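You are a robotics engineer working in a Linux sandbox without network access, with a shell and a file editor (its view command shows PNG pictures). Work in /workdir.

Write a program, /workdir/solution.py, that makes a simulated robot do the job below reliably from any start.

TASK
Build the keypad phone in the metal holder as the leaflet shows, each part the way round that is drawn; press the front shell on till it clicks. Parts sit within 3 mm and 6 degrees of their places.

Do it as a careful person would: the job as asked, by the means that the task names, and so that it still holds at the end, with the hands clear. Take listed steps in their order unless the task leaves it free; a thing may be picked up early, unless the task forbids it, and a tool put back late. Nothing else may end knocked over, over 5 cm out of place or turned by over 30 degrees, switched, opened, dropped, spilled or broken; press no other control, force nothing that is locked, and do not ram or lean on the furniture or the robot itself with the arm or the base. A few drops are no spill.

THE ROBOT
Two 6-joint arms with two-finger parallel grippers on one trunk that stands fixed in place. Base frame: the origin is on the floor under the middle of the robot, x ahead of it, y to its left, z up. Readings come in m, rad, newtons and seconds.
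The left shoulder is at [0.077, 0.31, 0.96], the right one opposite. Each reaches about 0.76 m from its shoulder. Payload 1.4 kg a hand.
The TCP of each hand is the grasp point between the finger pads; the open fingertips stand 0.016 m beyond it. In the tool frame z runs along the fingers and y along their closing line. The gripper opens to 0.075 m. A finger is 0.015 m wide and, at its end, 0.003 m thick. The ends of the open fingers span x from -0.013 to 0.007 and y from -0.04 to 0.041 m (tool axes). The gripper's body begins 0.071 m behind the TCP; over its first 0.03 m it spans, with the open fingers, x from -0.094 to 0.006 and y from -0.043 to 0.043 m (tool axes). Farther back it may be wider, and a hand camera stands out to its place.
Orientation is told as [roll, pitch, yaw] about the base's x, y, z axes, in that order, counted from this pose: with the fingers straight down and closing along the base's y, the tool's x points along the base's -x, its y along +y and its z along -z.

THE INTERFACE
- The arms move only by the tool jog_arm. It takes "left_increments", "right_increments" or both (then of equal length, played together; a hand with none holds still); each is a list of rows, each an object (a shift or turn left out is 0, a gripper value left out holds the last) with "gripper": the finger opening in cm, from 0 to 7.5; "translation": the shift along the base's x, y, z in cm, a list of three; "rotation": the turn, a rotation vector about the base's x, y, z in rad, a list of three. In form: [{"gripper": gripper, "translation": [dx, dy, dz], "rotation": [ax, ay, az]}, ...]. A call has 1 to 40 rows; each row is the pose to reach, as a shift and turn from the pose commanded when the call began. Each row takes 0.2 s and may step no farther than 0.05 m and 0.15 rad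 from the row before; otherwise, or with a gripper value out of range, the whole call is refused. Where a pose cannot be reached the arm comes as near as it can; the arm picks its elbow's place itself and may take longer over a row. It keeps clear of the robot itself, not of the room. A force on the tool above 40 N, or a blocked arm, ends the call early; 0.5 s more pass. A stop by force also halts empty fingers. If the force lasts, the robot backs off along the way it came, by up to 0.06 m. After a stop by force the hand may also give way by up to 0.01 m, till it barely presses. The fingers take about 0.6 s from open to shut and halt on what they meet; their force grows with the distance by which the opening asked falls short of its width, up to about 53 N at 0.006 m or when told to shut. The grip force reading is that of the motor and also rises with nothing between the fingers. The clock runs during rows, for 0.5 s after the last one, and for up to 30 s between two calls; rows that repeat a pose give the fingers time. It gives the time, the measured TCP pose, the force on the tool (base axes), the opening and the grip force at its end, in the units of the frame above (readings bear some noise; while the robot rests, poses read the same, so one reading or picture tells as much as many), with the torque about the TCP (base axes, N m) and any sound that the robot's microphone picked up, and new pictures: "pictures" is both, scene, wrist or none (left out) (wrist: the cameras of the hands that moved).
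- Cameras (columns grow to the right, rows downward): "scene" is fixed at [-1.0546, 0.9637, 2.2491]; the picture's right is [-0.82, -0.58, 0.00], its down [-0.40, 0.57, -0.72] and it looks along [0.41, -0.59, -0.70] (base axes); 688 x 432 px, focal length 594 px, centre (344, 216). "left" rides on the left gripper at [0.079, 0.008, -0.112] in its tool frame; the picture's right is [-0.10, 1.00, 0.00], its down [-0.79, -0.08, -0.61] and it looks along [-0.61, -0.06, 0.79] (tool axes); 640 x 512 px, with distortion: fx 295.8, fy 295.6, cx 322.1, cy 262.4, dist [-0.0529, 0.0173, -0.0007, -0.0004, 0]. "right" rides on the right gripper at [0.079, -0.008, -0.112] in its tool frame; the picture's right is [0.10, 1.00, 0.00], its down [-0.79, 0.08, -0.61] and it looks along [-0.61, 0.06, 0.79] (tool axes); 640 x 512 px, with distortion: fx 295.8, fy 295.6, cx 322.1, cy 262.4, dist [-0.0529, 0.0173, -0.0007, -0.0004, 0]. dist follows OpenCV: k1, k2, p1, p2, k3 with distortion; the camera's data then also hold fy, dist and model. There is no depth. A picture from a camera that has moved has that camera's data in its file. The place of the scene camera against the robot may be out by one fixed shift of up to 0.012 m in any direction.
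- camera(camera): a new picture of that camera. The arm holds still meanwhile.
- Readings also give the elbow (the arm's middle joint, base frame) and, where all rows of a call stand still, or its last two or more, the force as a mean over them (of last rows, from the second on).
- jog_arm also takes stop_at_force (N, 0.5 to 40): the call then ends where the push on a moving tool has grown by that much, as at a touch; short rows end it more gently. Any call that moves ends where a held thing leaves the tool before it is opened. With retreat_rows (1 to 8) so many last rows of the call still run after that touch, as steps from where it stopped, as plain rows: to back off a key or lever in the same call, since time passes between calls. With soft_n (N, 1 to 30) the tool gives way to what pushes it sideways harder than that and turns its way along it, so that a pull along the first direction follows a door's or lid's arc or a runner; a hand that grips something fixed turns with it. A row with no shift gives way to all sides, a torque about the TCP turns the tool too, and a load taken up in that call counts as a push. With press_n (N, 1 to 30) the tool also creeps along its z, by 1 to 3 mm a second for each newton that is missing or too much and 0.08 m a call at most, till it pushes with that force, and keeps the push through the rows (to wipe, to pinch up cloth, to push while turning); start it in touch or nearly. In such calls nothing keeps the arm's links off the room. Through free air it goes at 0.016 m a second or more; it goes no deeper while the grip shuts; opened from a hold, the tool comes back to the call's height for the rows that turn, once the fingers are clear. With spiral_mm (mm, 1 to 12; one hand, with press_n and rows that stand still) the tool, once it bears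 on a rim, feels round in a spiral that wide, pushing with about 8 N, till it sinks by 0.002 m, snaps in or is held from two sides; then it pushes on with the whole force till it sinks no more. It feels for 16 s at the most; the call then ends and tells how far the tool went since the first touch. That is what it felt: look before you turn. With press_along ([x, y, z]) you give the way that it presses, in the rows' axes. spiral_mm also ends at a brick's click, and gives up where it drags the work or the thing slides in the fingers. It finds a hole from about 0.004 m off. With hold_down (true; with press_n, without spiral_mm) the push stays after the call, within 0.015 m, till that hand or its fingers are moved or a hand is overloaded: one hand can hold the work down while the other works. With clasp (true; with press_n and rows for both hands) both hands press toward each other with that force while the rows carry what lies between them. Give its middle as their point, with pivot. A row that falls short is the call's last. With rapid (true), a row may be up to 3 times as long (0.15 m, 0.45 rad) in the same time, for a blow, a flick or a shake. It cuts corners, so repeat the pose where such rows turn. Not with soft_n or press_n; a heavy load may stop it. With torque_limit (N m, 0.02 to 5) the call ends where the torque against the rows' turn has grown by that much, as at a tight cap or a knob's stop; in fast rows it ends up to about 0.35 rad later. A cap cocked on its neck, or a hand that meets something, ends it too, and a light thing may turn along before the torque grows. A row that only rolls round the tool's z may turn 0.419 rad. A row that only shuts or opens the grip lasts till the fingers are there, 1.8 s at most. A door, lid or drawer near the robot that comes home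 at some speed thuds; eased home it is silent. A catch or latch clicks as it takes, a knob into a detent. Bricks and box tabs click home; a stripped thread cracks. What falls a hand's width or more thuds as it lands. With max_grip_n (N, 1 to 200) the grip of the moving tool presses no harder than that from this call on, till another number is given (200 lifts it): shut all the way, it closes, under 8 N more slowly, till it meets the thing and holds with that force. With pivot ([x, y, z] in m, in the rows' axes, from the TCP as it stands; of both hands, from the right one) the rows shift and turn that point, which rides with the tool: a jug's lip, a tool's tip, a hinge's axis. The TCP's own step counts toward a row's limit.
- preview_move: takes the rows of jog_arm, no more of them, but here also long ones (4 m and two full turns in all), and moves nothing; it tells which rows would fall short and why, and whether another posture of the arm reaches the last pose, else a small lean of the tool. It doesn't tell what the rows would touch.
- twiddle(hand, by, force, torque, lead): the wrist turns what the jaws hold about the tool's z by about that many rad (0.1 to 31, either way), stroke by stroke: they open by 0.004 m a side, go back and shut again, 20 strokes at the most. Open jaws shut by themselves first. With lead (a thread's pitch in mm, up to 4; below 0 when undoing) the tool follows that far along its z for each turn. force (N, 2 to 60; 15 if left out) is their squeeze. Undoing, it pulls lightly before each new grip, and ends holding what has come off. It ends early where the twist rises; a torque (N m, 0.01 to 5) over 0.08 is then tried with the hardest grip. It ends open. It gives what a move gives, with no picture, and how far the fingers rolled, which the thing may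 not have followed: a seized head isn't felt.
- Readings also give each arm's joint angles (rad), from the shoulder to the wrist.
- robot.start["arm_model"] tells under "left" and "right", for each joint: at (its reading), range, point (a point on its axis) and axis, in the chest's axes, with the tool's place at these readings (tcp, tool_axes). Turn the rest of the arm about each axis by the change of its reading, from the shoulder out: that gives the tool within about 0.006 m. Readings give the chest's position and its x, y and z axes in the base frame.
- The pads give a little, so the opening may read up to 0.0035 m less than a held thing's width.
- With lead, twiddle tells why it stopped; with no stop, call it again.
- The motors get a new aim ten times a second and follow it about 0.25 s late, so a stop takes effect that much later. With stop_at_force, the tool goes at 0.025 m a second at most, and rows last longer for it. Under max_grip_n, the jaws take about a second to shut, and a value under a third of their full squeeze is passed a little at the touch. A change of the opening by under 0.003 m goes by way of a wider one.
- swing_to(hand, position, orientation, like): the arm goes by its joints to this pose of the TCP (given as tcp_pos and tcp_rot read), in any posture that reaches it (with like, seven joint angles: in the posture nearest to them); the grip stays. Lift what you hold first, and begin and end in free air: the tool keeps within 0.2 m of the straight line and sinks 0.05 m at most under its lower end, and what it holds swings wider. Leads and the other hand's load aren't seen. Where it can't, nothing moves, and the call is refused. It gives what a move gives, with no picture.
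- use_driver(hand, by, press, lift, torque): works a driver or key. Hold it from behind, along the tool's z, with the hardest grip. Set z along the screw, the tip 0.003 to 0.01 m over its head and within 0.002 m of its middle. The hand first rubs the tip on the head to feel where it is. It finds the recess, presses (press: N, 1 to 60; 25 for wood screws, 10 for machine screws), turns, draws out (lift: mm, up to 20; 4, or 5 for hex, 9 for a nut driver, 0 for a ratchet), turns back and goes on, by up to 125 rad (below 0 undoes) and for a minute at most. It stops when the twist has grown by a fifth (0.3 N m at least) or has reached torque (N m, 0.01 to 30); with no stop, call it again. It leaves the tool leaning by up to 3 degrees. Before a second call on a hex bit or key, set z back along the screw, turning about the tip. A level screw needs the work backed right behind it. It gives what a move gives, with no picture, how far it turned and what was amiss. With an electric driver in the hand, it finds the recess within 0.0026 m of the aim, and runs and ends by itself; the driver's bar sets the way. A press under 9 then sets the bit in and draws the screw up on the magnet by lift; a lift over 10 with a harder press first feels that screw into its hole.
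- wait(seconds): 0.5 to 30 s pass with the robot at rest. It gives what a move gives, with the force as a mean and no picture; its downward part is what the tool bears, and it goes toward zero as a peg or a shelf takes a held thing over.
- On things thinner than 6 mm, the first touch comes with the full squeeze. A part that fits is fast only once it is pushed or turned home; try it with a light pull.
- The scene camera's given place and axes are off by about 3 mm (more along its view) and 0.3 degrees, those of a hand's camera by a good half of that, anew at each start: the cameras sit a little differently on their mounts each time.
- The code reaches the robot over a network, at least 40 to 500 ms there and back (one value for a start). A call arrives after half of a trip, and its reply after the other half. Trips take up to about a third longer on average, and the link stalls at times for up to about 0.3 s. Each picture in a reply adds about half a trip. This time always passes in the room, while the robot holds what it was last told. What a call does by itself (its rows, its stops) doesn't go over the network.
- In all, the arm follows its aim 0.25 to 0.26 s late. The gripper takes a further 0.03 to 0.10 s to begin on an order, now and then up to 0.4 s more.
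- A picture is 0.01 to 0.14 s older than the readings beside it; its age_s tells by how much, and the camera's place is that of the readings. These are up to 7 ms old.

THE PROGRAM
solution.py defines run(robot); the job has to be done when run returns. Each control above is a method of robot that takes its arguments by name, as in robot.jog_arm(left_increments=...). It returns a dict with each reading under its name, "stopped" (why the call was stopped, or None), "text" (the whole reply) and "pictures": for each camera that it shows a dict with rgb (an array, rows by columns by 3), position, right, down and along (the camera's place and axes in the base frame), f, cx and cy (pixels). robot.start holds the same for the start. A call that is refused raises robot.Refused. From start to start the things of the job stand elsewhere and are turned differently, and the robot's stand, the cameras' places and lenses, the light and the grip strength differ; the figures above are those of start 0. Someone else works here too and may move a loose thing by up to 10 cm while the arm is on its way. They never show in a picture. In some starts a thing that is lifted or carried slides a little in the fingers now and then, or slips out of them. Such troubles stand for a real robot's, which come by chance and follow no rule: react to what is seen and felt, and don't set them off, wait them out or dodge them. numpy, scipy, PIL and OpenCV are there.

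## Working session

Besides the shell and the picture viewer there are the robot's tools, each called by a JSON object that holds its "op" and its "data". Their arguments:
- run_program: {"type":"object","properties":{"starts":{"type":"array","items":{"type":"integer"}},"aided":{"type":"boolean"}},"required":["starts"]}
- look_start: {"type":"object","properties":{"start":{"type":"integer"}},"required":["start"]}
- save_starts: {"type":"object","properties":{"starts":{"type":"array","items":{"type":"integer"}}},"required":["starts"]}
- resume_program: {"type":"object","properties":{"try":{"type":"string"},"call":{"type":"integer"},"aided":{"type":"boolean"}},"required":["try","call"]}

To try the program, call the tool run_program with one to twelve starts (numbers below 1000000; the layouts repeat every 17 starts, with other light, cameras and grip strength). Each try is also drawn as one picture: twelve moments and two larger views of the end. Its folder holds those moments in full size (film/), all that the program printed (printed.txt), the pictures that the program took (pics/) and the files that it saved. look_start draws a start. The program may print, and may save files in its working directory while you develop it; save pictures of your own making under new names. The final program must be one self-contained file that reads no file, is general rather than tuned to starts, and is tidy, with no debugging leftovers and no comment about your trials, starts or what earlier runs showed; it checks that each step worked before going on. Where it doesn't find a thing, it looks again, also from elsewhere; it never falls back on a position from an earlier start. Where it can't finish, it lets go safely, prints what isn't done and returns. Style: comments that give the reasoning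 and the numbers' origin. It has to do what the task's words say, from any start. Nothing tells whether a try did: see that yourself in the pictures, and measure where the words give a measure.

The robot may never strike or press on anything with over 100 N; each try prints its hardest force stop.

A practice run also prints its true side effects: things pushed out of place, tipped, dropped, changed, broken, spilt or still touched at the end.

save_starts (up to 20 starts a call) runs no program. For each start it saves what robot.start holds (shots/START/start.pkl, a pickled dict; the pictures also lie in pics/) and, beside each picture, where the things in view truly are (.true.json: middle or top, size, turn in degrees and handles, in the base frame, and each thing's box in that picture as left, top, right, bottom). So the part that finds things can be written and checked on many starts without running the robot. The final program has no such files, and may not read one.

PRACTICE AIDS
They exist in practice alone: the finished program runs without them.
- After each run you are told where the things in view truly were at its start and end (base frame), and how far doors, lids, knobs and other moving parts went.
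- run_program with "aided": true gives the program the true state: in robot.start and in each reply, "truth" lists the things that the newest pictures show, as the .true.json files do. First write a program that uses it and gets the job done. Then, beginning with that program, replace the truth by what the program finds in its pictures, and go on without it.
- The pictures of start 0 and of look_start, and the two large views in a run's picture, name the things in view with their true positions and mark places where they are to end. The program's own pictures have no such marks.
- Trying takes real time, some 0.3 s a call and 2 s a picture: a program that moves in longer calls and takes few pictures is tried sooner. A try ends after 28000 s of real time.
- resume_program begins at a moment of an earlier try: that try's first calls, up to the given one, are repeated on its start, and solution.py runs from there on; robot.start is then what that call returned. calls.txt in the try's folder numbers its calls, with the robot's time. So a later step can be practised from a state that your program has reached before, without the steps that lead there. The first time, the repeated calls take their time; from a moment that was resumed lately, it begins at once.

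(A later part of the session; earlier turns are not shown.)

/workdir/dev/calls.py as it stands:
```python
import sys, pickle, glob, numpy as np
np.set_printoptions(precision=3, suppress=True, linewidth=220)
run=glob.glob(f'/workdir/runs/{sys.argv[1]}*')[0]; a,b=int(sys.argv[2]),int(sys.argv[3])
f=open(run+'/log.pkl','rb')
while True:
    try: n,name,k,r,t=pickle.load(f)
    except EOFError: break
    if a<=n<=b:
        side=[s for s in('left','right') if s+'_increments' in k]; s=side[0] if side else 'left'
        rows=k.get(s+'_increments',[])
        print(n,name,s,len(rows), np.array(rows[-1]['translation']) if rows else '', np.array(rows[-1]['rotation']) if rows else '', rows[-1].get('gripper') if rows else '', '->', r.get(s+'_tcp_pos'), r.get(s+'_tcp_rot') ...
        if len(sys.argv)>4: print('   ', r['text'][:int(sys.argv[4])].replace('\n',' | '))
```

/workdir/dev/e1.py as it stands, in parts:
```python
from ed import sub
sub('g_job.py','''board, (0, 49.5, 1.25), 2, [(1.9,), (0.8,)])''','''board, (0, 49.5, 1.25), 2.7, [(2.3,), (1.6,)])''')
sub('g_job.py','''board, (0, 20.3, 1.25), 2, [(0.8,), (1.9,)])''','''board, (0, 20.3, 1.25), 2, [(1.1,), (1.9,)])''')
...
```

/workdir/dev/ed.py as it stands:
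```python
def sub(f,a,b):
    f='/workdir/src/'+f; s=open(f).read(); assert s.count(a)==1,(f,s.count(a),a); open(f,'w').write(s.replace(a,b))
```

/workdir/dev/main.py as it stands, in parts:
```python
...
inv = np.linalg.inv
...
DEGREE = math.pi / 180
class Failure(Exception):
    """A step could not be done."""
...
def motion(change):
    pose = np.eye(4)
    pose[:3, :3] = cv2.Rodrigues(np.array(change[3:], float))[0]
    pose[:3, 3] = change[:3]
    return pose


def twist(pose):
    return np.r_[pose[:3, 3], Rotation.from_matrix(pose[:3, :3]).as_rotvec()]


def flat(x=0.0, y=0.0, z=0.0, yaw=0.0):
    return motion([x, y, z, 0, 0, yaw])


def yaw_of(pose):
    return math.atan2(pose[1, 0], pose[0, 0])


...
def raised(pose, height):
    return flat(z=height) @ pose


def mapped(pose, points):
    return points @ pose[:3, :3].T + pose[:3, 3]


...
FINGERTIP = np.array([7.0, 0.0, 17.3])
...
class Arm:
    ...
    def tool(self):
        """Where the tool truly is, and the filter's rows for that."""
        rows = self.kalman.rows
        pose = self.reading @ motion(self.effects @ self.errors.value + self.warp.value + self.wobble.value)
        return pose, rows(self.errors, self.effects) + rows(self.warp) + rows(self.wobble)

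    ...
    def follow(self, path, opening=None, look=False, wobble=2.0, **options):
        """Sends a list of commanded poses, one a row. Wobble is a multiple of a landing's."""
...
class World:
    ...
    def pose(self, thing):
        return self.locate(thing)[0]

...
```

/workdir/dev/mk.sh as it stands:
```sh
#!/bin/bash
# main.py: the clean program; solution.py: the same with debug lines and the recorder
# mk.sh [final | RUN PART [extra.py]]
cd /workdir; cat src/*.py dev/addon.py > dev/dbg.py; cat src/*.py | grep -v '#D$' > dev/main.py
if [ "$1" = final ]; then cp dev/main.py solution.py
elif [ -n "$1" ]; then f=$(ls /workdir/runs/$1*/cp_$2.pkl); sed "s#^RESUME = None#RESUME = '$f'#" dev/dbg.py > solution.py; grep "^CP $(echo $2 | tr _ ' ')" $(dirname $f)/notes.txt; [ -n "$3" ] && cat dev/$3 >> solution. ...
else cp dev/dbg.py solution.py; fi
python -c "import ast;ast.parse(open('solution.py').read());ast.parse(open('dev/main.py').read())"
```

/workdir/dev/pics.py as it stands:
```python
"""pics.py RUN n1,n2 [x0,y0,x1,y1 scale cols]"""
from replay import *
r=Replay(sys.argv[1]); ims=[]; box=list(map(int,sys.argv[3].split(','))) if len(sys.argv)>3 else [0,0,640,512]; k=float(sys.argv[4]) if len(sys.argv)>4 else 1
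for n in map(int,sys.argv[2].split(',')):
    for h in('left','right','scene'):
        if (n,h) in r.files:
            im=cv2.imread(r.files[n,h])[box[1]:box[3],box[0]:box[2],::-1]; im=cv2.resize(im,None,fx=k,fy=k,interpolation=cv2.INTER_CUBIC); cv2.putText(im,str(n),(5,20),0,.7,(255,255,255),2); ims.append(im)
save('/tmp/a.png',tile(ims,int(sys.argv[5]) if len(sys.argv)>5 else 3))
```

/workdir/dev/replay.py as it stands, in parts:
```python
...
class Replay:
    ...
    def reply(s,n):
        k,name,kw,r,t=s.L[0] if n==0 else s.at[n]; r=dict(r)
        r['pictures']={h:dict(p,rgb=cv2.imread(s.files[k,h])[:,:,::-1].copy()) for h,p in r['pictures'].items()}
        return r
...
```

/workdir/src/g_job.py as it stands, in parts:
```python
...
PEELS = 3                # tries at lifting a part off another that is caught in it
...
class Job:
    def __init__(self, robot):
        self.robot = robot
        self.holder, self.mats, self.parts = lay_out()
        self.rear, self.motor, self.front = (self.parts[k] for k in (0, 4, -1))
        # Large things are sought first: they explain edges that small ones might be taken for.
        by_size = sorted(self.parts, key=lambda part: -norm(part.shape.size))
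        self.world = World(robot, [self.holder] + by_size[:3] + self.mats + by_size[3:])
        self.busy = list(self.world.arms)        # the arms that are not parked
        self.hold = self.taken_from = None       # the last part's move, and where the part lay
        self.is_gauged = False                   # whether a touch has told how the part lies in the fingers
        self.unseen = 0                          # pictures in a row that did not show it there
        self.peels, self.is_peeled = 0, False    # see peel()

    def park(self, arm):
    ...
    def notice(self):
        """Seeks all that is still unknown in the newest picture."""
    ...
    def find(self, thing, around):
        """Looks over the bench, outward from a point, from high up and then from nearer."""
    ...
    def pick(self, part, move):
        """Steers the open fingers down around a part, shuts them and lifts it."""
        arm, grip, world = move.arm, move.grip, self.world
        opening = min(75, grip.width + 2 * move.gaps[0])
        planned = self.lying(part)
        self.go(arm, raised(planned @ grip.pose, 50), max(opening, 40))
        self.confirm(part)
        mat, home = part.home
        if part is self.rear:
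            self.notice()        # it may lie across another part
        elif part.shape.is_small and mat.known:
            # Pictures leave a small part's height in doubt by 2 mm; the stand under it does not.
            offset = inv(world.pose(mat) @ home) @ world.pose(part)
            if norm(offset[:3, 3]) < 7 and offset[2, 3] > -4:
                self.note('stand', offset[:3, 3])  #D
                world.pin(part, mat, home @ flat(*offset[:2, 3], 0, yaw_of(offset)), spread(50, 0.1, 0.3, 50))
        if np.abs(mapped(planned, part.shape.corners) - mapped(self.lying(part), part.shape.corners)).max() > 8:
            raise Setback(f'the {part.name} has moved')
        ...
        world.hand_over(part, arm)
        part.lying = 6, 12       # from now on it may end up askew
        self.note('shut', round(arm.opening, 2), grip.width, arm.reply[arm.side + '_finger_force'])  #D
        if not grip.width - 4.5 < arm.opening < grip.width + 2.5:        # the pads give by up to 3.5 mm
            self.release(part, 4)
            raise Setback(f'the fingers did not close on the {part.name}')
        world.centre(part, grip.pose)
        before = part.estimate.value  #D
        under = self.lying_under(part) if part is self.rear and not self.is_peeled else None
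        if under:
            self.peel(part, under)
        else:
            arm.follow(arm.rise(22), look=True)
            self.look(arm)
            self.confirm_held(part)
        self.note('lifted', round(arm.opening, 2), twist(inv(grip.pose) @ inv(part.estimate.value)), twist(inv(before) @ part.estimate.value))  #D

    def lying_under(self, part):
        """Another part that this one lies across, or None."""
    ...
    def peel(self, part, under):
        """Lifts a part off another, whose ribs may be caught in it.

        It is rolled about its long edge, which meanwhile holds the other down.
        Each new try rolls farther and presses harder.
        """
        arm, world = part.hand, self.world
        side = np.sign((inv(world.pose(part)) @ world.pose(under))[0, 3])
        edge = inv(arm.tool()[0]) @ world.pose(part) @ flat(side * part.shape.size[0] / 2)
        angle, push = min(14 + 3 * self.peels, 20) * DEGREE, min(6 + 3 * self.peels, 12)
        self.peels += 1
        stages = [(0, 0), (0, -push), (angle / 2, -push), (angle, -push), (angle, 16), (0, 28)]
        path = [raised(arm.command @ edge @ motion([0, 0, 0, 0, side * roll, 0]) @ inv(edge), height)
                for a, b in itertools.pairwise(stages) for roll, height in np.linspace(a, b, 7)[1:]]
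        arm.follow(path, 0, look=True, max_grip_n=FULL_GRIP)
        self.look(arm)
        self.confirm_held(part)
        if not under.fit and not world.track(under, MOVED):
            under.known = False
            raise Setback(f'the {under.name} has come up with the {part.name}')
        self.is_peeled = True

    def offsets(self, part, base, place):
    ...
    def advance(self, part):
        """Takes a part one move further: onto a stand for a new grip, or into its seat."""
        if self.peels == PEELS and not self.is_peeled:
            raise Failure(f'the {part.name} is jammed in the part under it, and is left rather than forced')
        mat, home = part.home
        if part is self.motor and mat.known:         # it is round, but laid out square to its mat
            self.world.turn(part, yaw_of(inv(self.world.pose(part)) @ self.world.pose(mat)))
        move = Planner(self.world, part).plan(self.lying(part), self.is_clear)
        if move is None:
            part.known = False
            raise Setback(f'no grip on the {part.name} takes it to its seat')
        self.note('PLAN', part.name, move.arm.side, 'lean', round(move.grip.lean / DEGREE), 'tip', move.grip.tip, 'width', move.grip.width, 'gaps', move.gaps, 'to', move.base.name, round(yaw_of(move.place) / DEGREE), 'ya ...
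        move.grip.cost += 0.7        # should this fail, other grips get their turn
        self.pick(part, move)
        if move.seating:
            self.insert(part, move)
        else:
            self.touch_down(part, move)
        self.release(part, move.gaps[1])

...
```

```bash
cd /workdir/dev; grep -v " go \|hover\|down" ../runs/047_start33/notes.txt | cut -c1-210 | head -40; python calls.py 047_start33 27 30 200 | cut -c1-300
```

```text
resumed 66.3 66.3 [-0.3  0.2  0. ]
CP rear shell call 19
[21 66s r] PLAN rear shell right lean 10 tip 1.4 width 52.0 gaps (4.5, 4.5) to holder 0 yaw -88 cost 4.9 | 
[30 97s r] crept [1.19 0.32 0.75] | holder:0.97/3 front :0.82/3 rear s:0.79/18 right :0.96/0 earpie:0.76/0
[30 97s r] shut 51.2 52.0 11.3 | holder:0.97/3 front :0.82/3 rear s:0.79/18 right :0.96/0 earpie:0.76/0
Trying again: the main board has come up with the rear shell.
[32 107s r] at [-0.11  0.87 14.35] 0.96 [0.16 0.22 0.31] [0.5, -0.5, 0.0] | holder:0.95/1 front :0.83/1 rear s:0.81/2 right :0.76/0 displa:1.00/0 earpie:0.68/1
[33 110s r] at [ 0.39 -0.62  1.1 ] 0.8 [0.16 0.19 0.31] [-6.5, -3.3, 0.6] | holder:0.96/8 front :0.84/2 rear s:0.83/1 right :0.97/1
[34 112s r] TOUCH [0.44 0.4  0.19 0.22] [-1.1, 0.8, 2.0] | holder:0.96/1 front :0.84/1 rear s:0.83/1 right :0.97/0
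[34 112s r] at [ 0.55 -0.61  0.11] 0.89 [0.16 0.17 0.13] [-1.1, 0.8, 2.0] | holder:0.96/1 front :0.84/1 rear s:0.83/1 right :0.97/0
[40 124s r] PLAN rear shell left lean 20 tip 6 width 50 gaps (4.5, 4.5) to holder 0 yaw -88 cost 4.9 | holder:0.98/2 front :0.75/3 rear s:0.78/3 right :0.95/1 displa:0.91/0 earpie:0.76/1
[48 152s l] crept [0.24 0.95 0.27] | holder:0.94/0 front :0.88/0 rear s:0.81/0 right :1.00/0 displa:0.65/0 earpie:0.79/0
[48 152s l] shut 47.3 50 10.1 | holder:0.94/0 front :0.88/0 rear s:0.81/0 right :1.00/0 displa:0.65/0 earpie:0.79/0
[49 154s l] lifted 47.3 [-0.56 -0.07 -0.74 -0.    0.01  0.  ] [-0.   -0.26  0.1   0.01 -0.    0.  ] | holder:0.95/6 front :0.85/1 rear s:0.84/2 right :0.87/0 displa:0.58/0
[50 161s l] at [-2.74 -2.73 17.93] 4.05 [0.2  0.41 0.3 ] [-1.8, 0.2, -0.5] | holder:0.92/3 rear s:0.77/4 left m:1.00/1 right :1.00/0 keypad:0.51/2 loudsp:0.99/1 torch:0.86/1 motor:0.77/1 rear c:0.76/1
[51 164s l] at [ 0.69  1.33 12.01] 1.52 [0.18 0.36 0.26] [0.0, 0.0, 0.3] | holder:0.93/0 rear s:0.72/2 left m:1.00/0 right :0.91/9 keypad:0.48/2 loudsp:0.95/0 torch:0.81/0 rear c:0.68/2 earpie:0.71/8
[52 168s l] at [0.34 0.76 3.61] 0.94 [0.17 0.34 0.24] [0.5, -0.1, 1.1] | holder:0.94/3 rear s:0.72/2 left m:1.00/0 right :0.95/0 loudsp:0.95/0 torch:0.83/1 motor:0.66/1 rear c:0.83/1 earpie:0.78/4
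[53 172s l] at [-0.26  1.02  7.62] 1.12 [0.16 0.31 0.22] [-0.6, -0.2, 0.0] | holder:0.92/1 rear s:0.73/2 left m:1.00/0 right :0.90/1 keypad:0.47/1 loudsp:0.97/0 torch:0.83/0 motor:0.68/1 rear c:0.91/1 earpie:0.
[54 176s l] at [-1.07  0.08  3.38] 1.21 [0.16 0.33 0.23] [-6.0, 5.1, 0.8] | holder:0.88/3 rear s:0.77/2 left m:1.00/0 right :0.95/0 loudsp:0.97/0 torch:0.82/1 motor:0.68/1 rear c:0.78/1
[55 180s l] at [0.44 0.53 6.5 ] 0.75 [0.16 0.32 0.22] [-0.1, 0.9, -0.6] | holder:0.96/0 rear s:0.77/3 left m:1.00/0 right :0.90/0 loudsp:0.97/0 torch:0.78/0 motor:0.73/0 rear c:0.75/0
[56 182s l] sunk | holder:0.96/0 rear s:0.77/3 left m:1.00/0 right :0.90/0 loudsp:0.97/0 torch:0.78/0 motor:0.73/0 rear c:0.75/0
[56 182s l] at [0.57 0.54 0.33] 0.88 [0.16 0.33 0.22] [1.3, -1.6, 2.4] | holder:0.88/0 rear s:0.81/6 left m:1.00/0 right :0.95/0 loudsp:0.92/0 torch:0.79/0 motor:0.61/1 rear c:0.91/1
[61 191s l] SEAT rear shell [0.52 0.32 0.59] 0.87 [0.63 0.99 0.56 0.19] | holder:0.78/1 front :0.82/2 rear s:0.92/0 left m:1.00/0 right :1.00/0 keypad:0.74/1 torch:0.96/0 earpie:0.83/1
CP battery call 61
Giving up: stop. Not done: fitting the battery, fitting the torch, fitting the loudspeaker, fitting the motor, fitting the rear camera, fitting the main board, fitting the earpiece, fitting the display, fitting
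27 jog_arm right 13 [-0.037  0.004 -0.017] [0.    0.002 0.   ] 6.1 -> [0.4598, -0.1083, 0.7744] [0.028, -0.113, -1.575] [0.4, 0.806, 0.0, 1.518, 0.836, 1.686, 1.974] None
    time: 91.0 | left_tcp_pos: [0.2825, 0.436, 0.9183] | left_tcp_rot: [0.031, -0.016, -0.01] | left_ft_force: [-0.3, 0.1, -0.1] | left_wrist_torque: [0.01, 0.06, -0.01] | left_grip_width: 0.075 | left_finger_force: 
28 jog_arm right 13 [-0.002 -0.022 -0.025] [ 0.002 -0.001  0.003] 6.1 -> [0.4596, -0.1084, 0.7742] [0.033, -0.107, -1.569] [0.398, 0.799, 0.0, 1.534, 0.819, 1.682, 1.967] None
    time: 94.4 | left_tcp_pos: [0.2825, 0.436, 0.9183] | left_tcp_rot: [0.031, -0.016, -0.01] | left_ft_force: [0.0, 0.2, 0.4] | left_wrist_torque: [0.02, -0.01, 0.04] | left_grip_width: 0.075 | left_finger_force: 0.
29 jog_arm right 1 [ 0.087 -0.042  0.246] [ 0.    -0.005  0.001] None -> [0.4594, -0.1083, 0.7744] [0.033, -0.107, -1.569] [0.398, 0.799, 0.0, 1.532, 0.82, 1.682, 1.967] None
    time: 95.4 | left_tcp_pos: [0.2825, 0.436, 0.9183] | left_tcp_rot: [0.031, -0.016, -0.01] | left_ft_force: [-1.2, -0.3, 0.2] | left_wrist_torque: [0.05, 0.02, 0.01] | left_grip_width: 0.075 | left_finger_force: 0
30 jog_arm right 2 [0. 0. 0.] [ 0. -0.  0.] 0.0 -> [0.4599, -0.1081, 0.7744] [0.035, -0.107, -1.571] [0.398, 0.799, 0.0, 1.532, 0.819, 1.681, 1.967] None
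    time: 97.0 | left_tcp_pos: [0.2826, 0.4359, 0.9183] | left_tcp_rot: [0.031, -0.016, -0.01] | left_ft_force: [0.6, 0.1, -0.3] | left_mean force: [-0.57, -0.1, 0.17] | left_wrist_torque: [0.03, 0.0, 0.02] | left_gr
```

```bash
cd /workdir/dev; python - <<'E'
from ed import sub
sub('g_job.py', '''        self.peels, self.is_peeled = 0, False    # see peel()
''', '''        self.peels, self.caught = 0, None        # tries at peel(), and the part that came up at the last one
''')
sub('g_job.py', '''        under = self.lying_under(part) if part is self.rear and not self.is_peeled else None
        if under:
''', '''        under = self.caught or (self.lying_under(part) if part is self.rear and not self.peels else None)
        if under:
''')
sub('g_job.py', '''        self.peels += 1
''', '''        self.peels, self.caught = self.peels + 1, under
''')
sub('g_job.py', '''        self.is_peeled = True
''', '''        self.caught = None
''')
sub('g_job.py', '''        if self.peels == PEELS and not self.is_peeled:
            raise Failure(f'the {part.name} is jammed in the part under it, and is left rather than forced')
''', '''        if self.caught:
            if self.peels == PEELS:
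                raise Failure(f'the {part.name} is jammed in the {self.caught.name}, and is left rather than forced')
            self.find(self.caught, self.world.pose(self.caught)[:3, 3])
''')
sub('g_job.py', '''        if part is self.rear:
            self.notice()''', '''        if part is self.rear:
            self.notice()''')
E
cat > x_peel2.py <<'E'

np.set_printoptions(precision=2, suppress=True, linewidth=200)
def peel(self, part, under):
    arm, world = part.hand, self.world
    rel = inv(world.pose(part)) @ world.pose(under); print('under at', rel[:3, 3].round(1), round(yaw_of(rel) / DEGREE), 'tip at', mapped(inv(part.estimate.value), FINGERTIP))
    side = np.sign(rel[0, 3])
    edge = inv(arm.tool()[0]) @ world.pose(part) @ flat(side * part.shape.size[0] / 2)
    arm.follow([arm.command] * 4, 0, max_grip_n=200)
    start, r0 = arm.command, arm.reading
    for a, b in itertools.pairwise(STAGES):
        arm.follow([raised(start @ edge @ motion([0, 0, 0, 0, side * roll * DEGREE, 0]) @ inv(edge), h) for roll, h in np.linspace(a, b, 5)[1:]], look=True)
        e = twist(inv(r0 @ edge) @ arm.reading @ edge)
        print(f"{self.robot.n} {b} {arm.reply[arm.side + '_ft_force']} {arm.reply[arm.side + '_wrist_torque']} {arm.opening:.1f} edge {e[:3].round(1)} {(e[3:] / DEGREE).round(1)}")
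    Job.withdraw = lambda s: None
    raise Failure('stop')
Job.peel = peel
LIMIT = 0
STAGES = [(0, 0), (0, -10), (5, -16), (10, -22), (14, -28), (18, -32), (22, -34), (26, -34), (20, 0), (20, 16), (0, 28)]
E
cd ..; bash dev/mk.sh 038_start33 rear_shell x_peel2.py
```

```text
CP rear shell call 19
```

{"op": "resume_program", "data": {"try": "038_start33", "call": 19}}

```text
start 33: the program ran to its end; ended at 110 s after 19 calls; force stops 1, the hardest at 40 N; side effects: none; picture: runs/048_start33/film.png
truly, at the start (base frame, m): rear shell middle [0.46, -0.114, 0.758], turned -177.0 degrees; small battery middle [0.401, 0.167, 0.755], turned 92.0 degrees; loudspeaker middle [0.481, 0.17, 0.755], turned 2.0 degrees; rear camera middle [0.536, 0.172, 0.755], turned -88.0 degrees; vibration motor middle [0.591, 0.174, 0.755], turned -88.0 degrees; torch module middle [0.554, 0.088, 0.755], turned 2.0 degrees; main board middle [0.43, -0.135, 0.754], turned -90.0 degrees; display module middle [0.41, -0.23, 0.754], turned 90.0 degrees; earpiece middle [0.485, -0.23, 0.754], turned -90.0 degrees; keypad middle [0.565, -0.23, 0.756], turned -90.0 degrees; front shell middle [0.574, -0.169, 0.75], turned 93.0 degrees; parts rest middle [0.51, -0.185, 0.746], turned -90.0 degrees; mended phone middle [0.455, -0.36, 0.748], turned -86.0 degrees; boxed charger middle [0.595, -0.36, 0.749], turned -95.0 degrees; brown mailer left inner wall middle [0.455, -0.481, 0.741], turned to -0.0 degrees (shut 90.0, open 0.0); brown mailer left wall top middle [0.455, -0.513, 0.741], turned to -0.0 degrees (shut 90.0, open 0.0)
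truly, at the end (base frame, m): rear shell middle [0.489, -0.112, 0.758], turned 178.0 degrees; small battery middle [0.401, 0.167, 0.755], turned 92.0 degrees; loudspeaker middle [0.481, 0.17, 0.755], turned 2.0 degrees; vibration motor middle [0.591, 0.174, 0.755], turned -88.0 degrees; torch module middle [0.554, 0.088, 0.755], turned 2.0 degrees; main board middle [0.457, -0.13, 0.754], turned -95.0 degrees; display module middle [0.41, -0.23, 0.754], turned 90.0 degrees; earpiece middle [0.485, -0.23, 0.754], turned -90.0 degrees; keypad middle [0.565, -0.23, 0.756], turned -90.0 degrees; front shell middle [0.577, -0.169, 0.75], turned 93.0 degrees; brown mailer left front ear middle [0.376, -0.555, 0.741], turned to -0.0 degrees (shut 90.0, open 0.0); mended phone middle [0.455, -0.36, 0.748], turned -86.0 degrees; brown mailer left inner wall middle [0.455, -0.481, 0.741], turned to -0.0 degrees (shut 90.0, open 0.0); brown mailer left wall top middle [0.455, -0.513, 0.741], turned to -0.0 degrees (shut 90.0, open 0.0); brown mailer left outer wall middle [0.455, -0.545, 0.741], turned to -0.0 degrees (shut 90.0, open 0.0); brown mailer front wall middle [0.375, -0.665, 0.741], turned to 0.0 degrees (shut 90.0, open 0.0)
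truly, parts that move: brown mailer left inner wall turns from 90 (shut) to 0 (open) degrees: -0 at the start, -0 to -0 on the way, -0 at the end; brown mailer left wall top turns from 90 (shut) to 0 (open) degrees: -0 at the start, -0 to -0 on the way, -0 at the end; brown mailer left outer wall turns from 90 (shut) to 0 (open) degrees: -0 at the start, -0 to -0 on the way, -0 at the end; brown mailer left front ear turns from 90 (shut) to 0 (open) degrees: -0 at the start, -0 to -0 on the way, -0 at the end; brown mailer front wall turns from 90 (shut) to 0 (open) degrees: 0 at the start, 0 to 0 on the way, 0 at the end; brown mailer left back ear turns from 90 (shut) to 0 (open) degrees: 0 at the start, 0 to 0 on the way, 0 at the end
resumed 66.3 66.3 [-0.3  0.2  0. ]
under at [31.3 19.3 -0.8] 88 tip at [-0.   -4.6   1.88]
30 (0, -10) [0.4, 0.2, 5.3] [-0.16, 0.23, 0.0] 50.7 edge [-0.4 -0.2 -0.8] [-0.1  0.1 -0.1]
31 (5, -16) [3.0, 0.1, 8.1] [-0.23, 0.76, 0.06] 50.7 edge [ 0.1 -1.9  2.7] [-0.8  4.5  0.3]
32 (10, -22) [1.4, -0.1, 15.2] [-0.37, 1.26, 0.07] 50.7 edge [ 0.7 -3.   5.5] [-1.3  9.3  1. ]
33 (14, -28) [-2.2, -1.1, 21.7] [-0.54, 1.62, 0.05] 50.7 edge [ 1.7 -4.2  7.2] [-1.3 12.8  1.5]
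Trying again: stopped in row 4 (right hand): the force on the tool passed its limit at 40 N (the readings are from after the stop); the commanded pose is now the measured one.
Giving up: too many setbacks. Not done: fitting the rear shell, fitting the battery, fitting the torch, fitting the loudspeaker, fitting the motor, fitting the rear camera, fitting the main board, fitting the earpiece, fitting the display, fitting the keypad, fitting the front shell, pressing the front shell on.
real seconds 51
```

```bash
cd /workdir/dev; rm -f /tmp/a.png; python pics.py 048_start33 30,32,33,34,36,37 200,110,450,320 2 3; ls -la /tmp/a.png
```

```text
-rw-r--r-- 1 agent agent 1159821 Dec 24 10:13 /tmp/a.png
```

View /tmp/a.png

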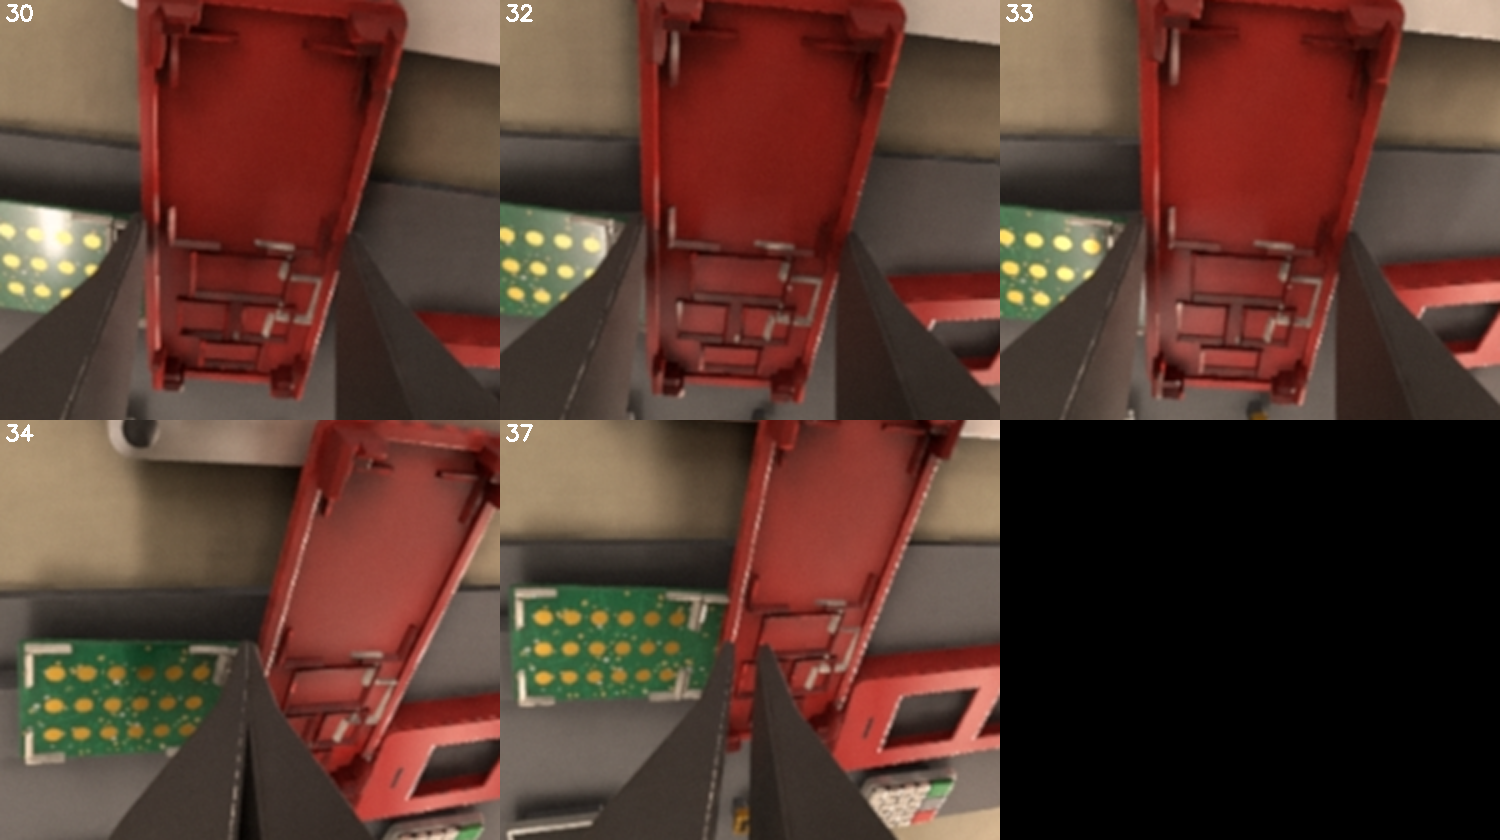

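```bash
cd /workdir && bash dev/mk.sh && awk 'length>120' dev/main.py | wc -l && wc -l solution.py src/*.py && ls runs | tail -5
```

```text
0
  2019 solution.py
   116 src/a_geometry.py
   243 src/b_shapes.py
   242 src/c_vision.py
   327 src/d_arm.py
   256 src/e_world.py
   178 src/f_plan.py
   595 src/g_job.py
  3976 total
045_start217
045_start218
046_start218
047_start33
048_start33
```

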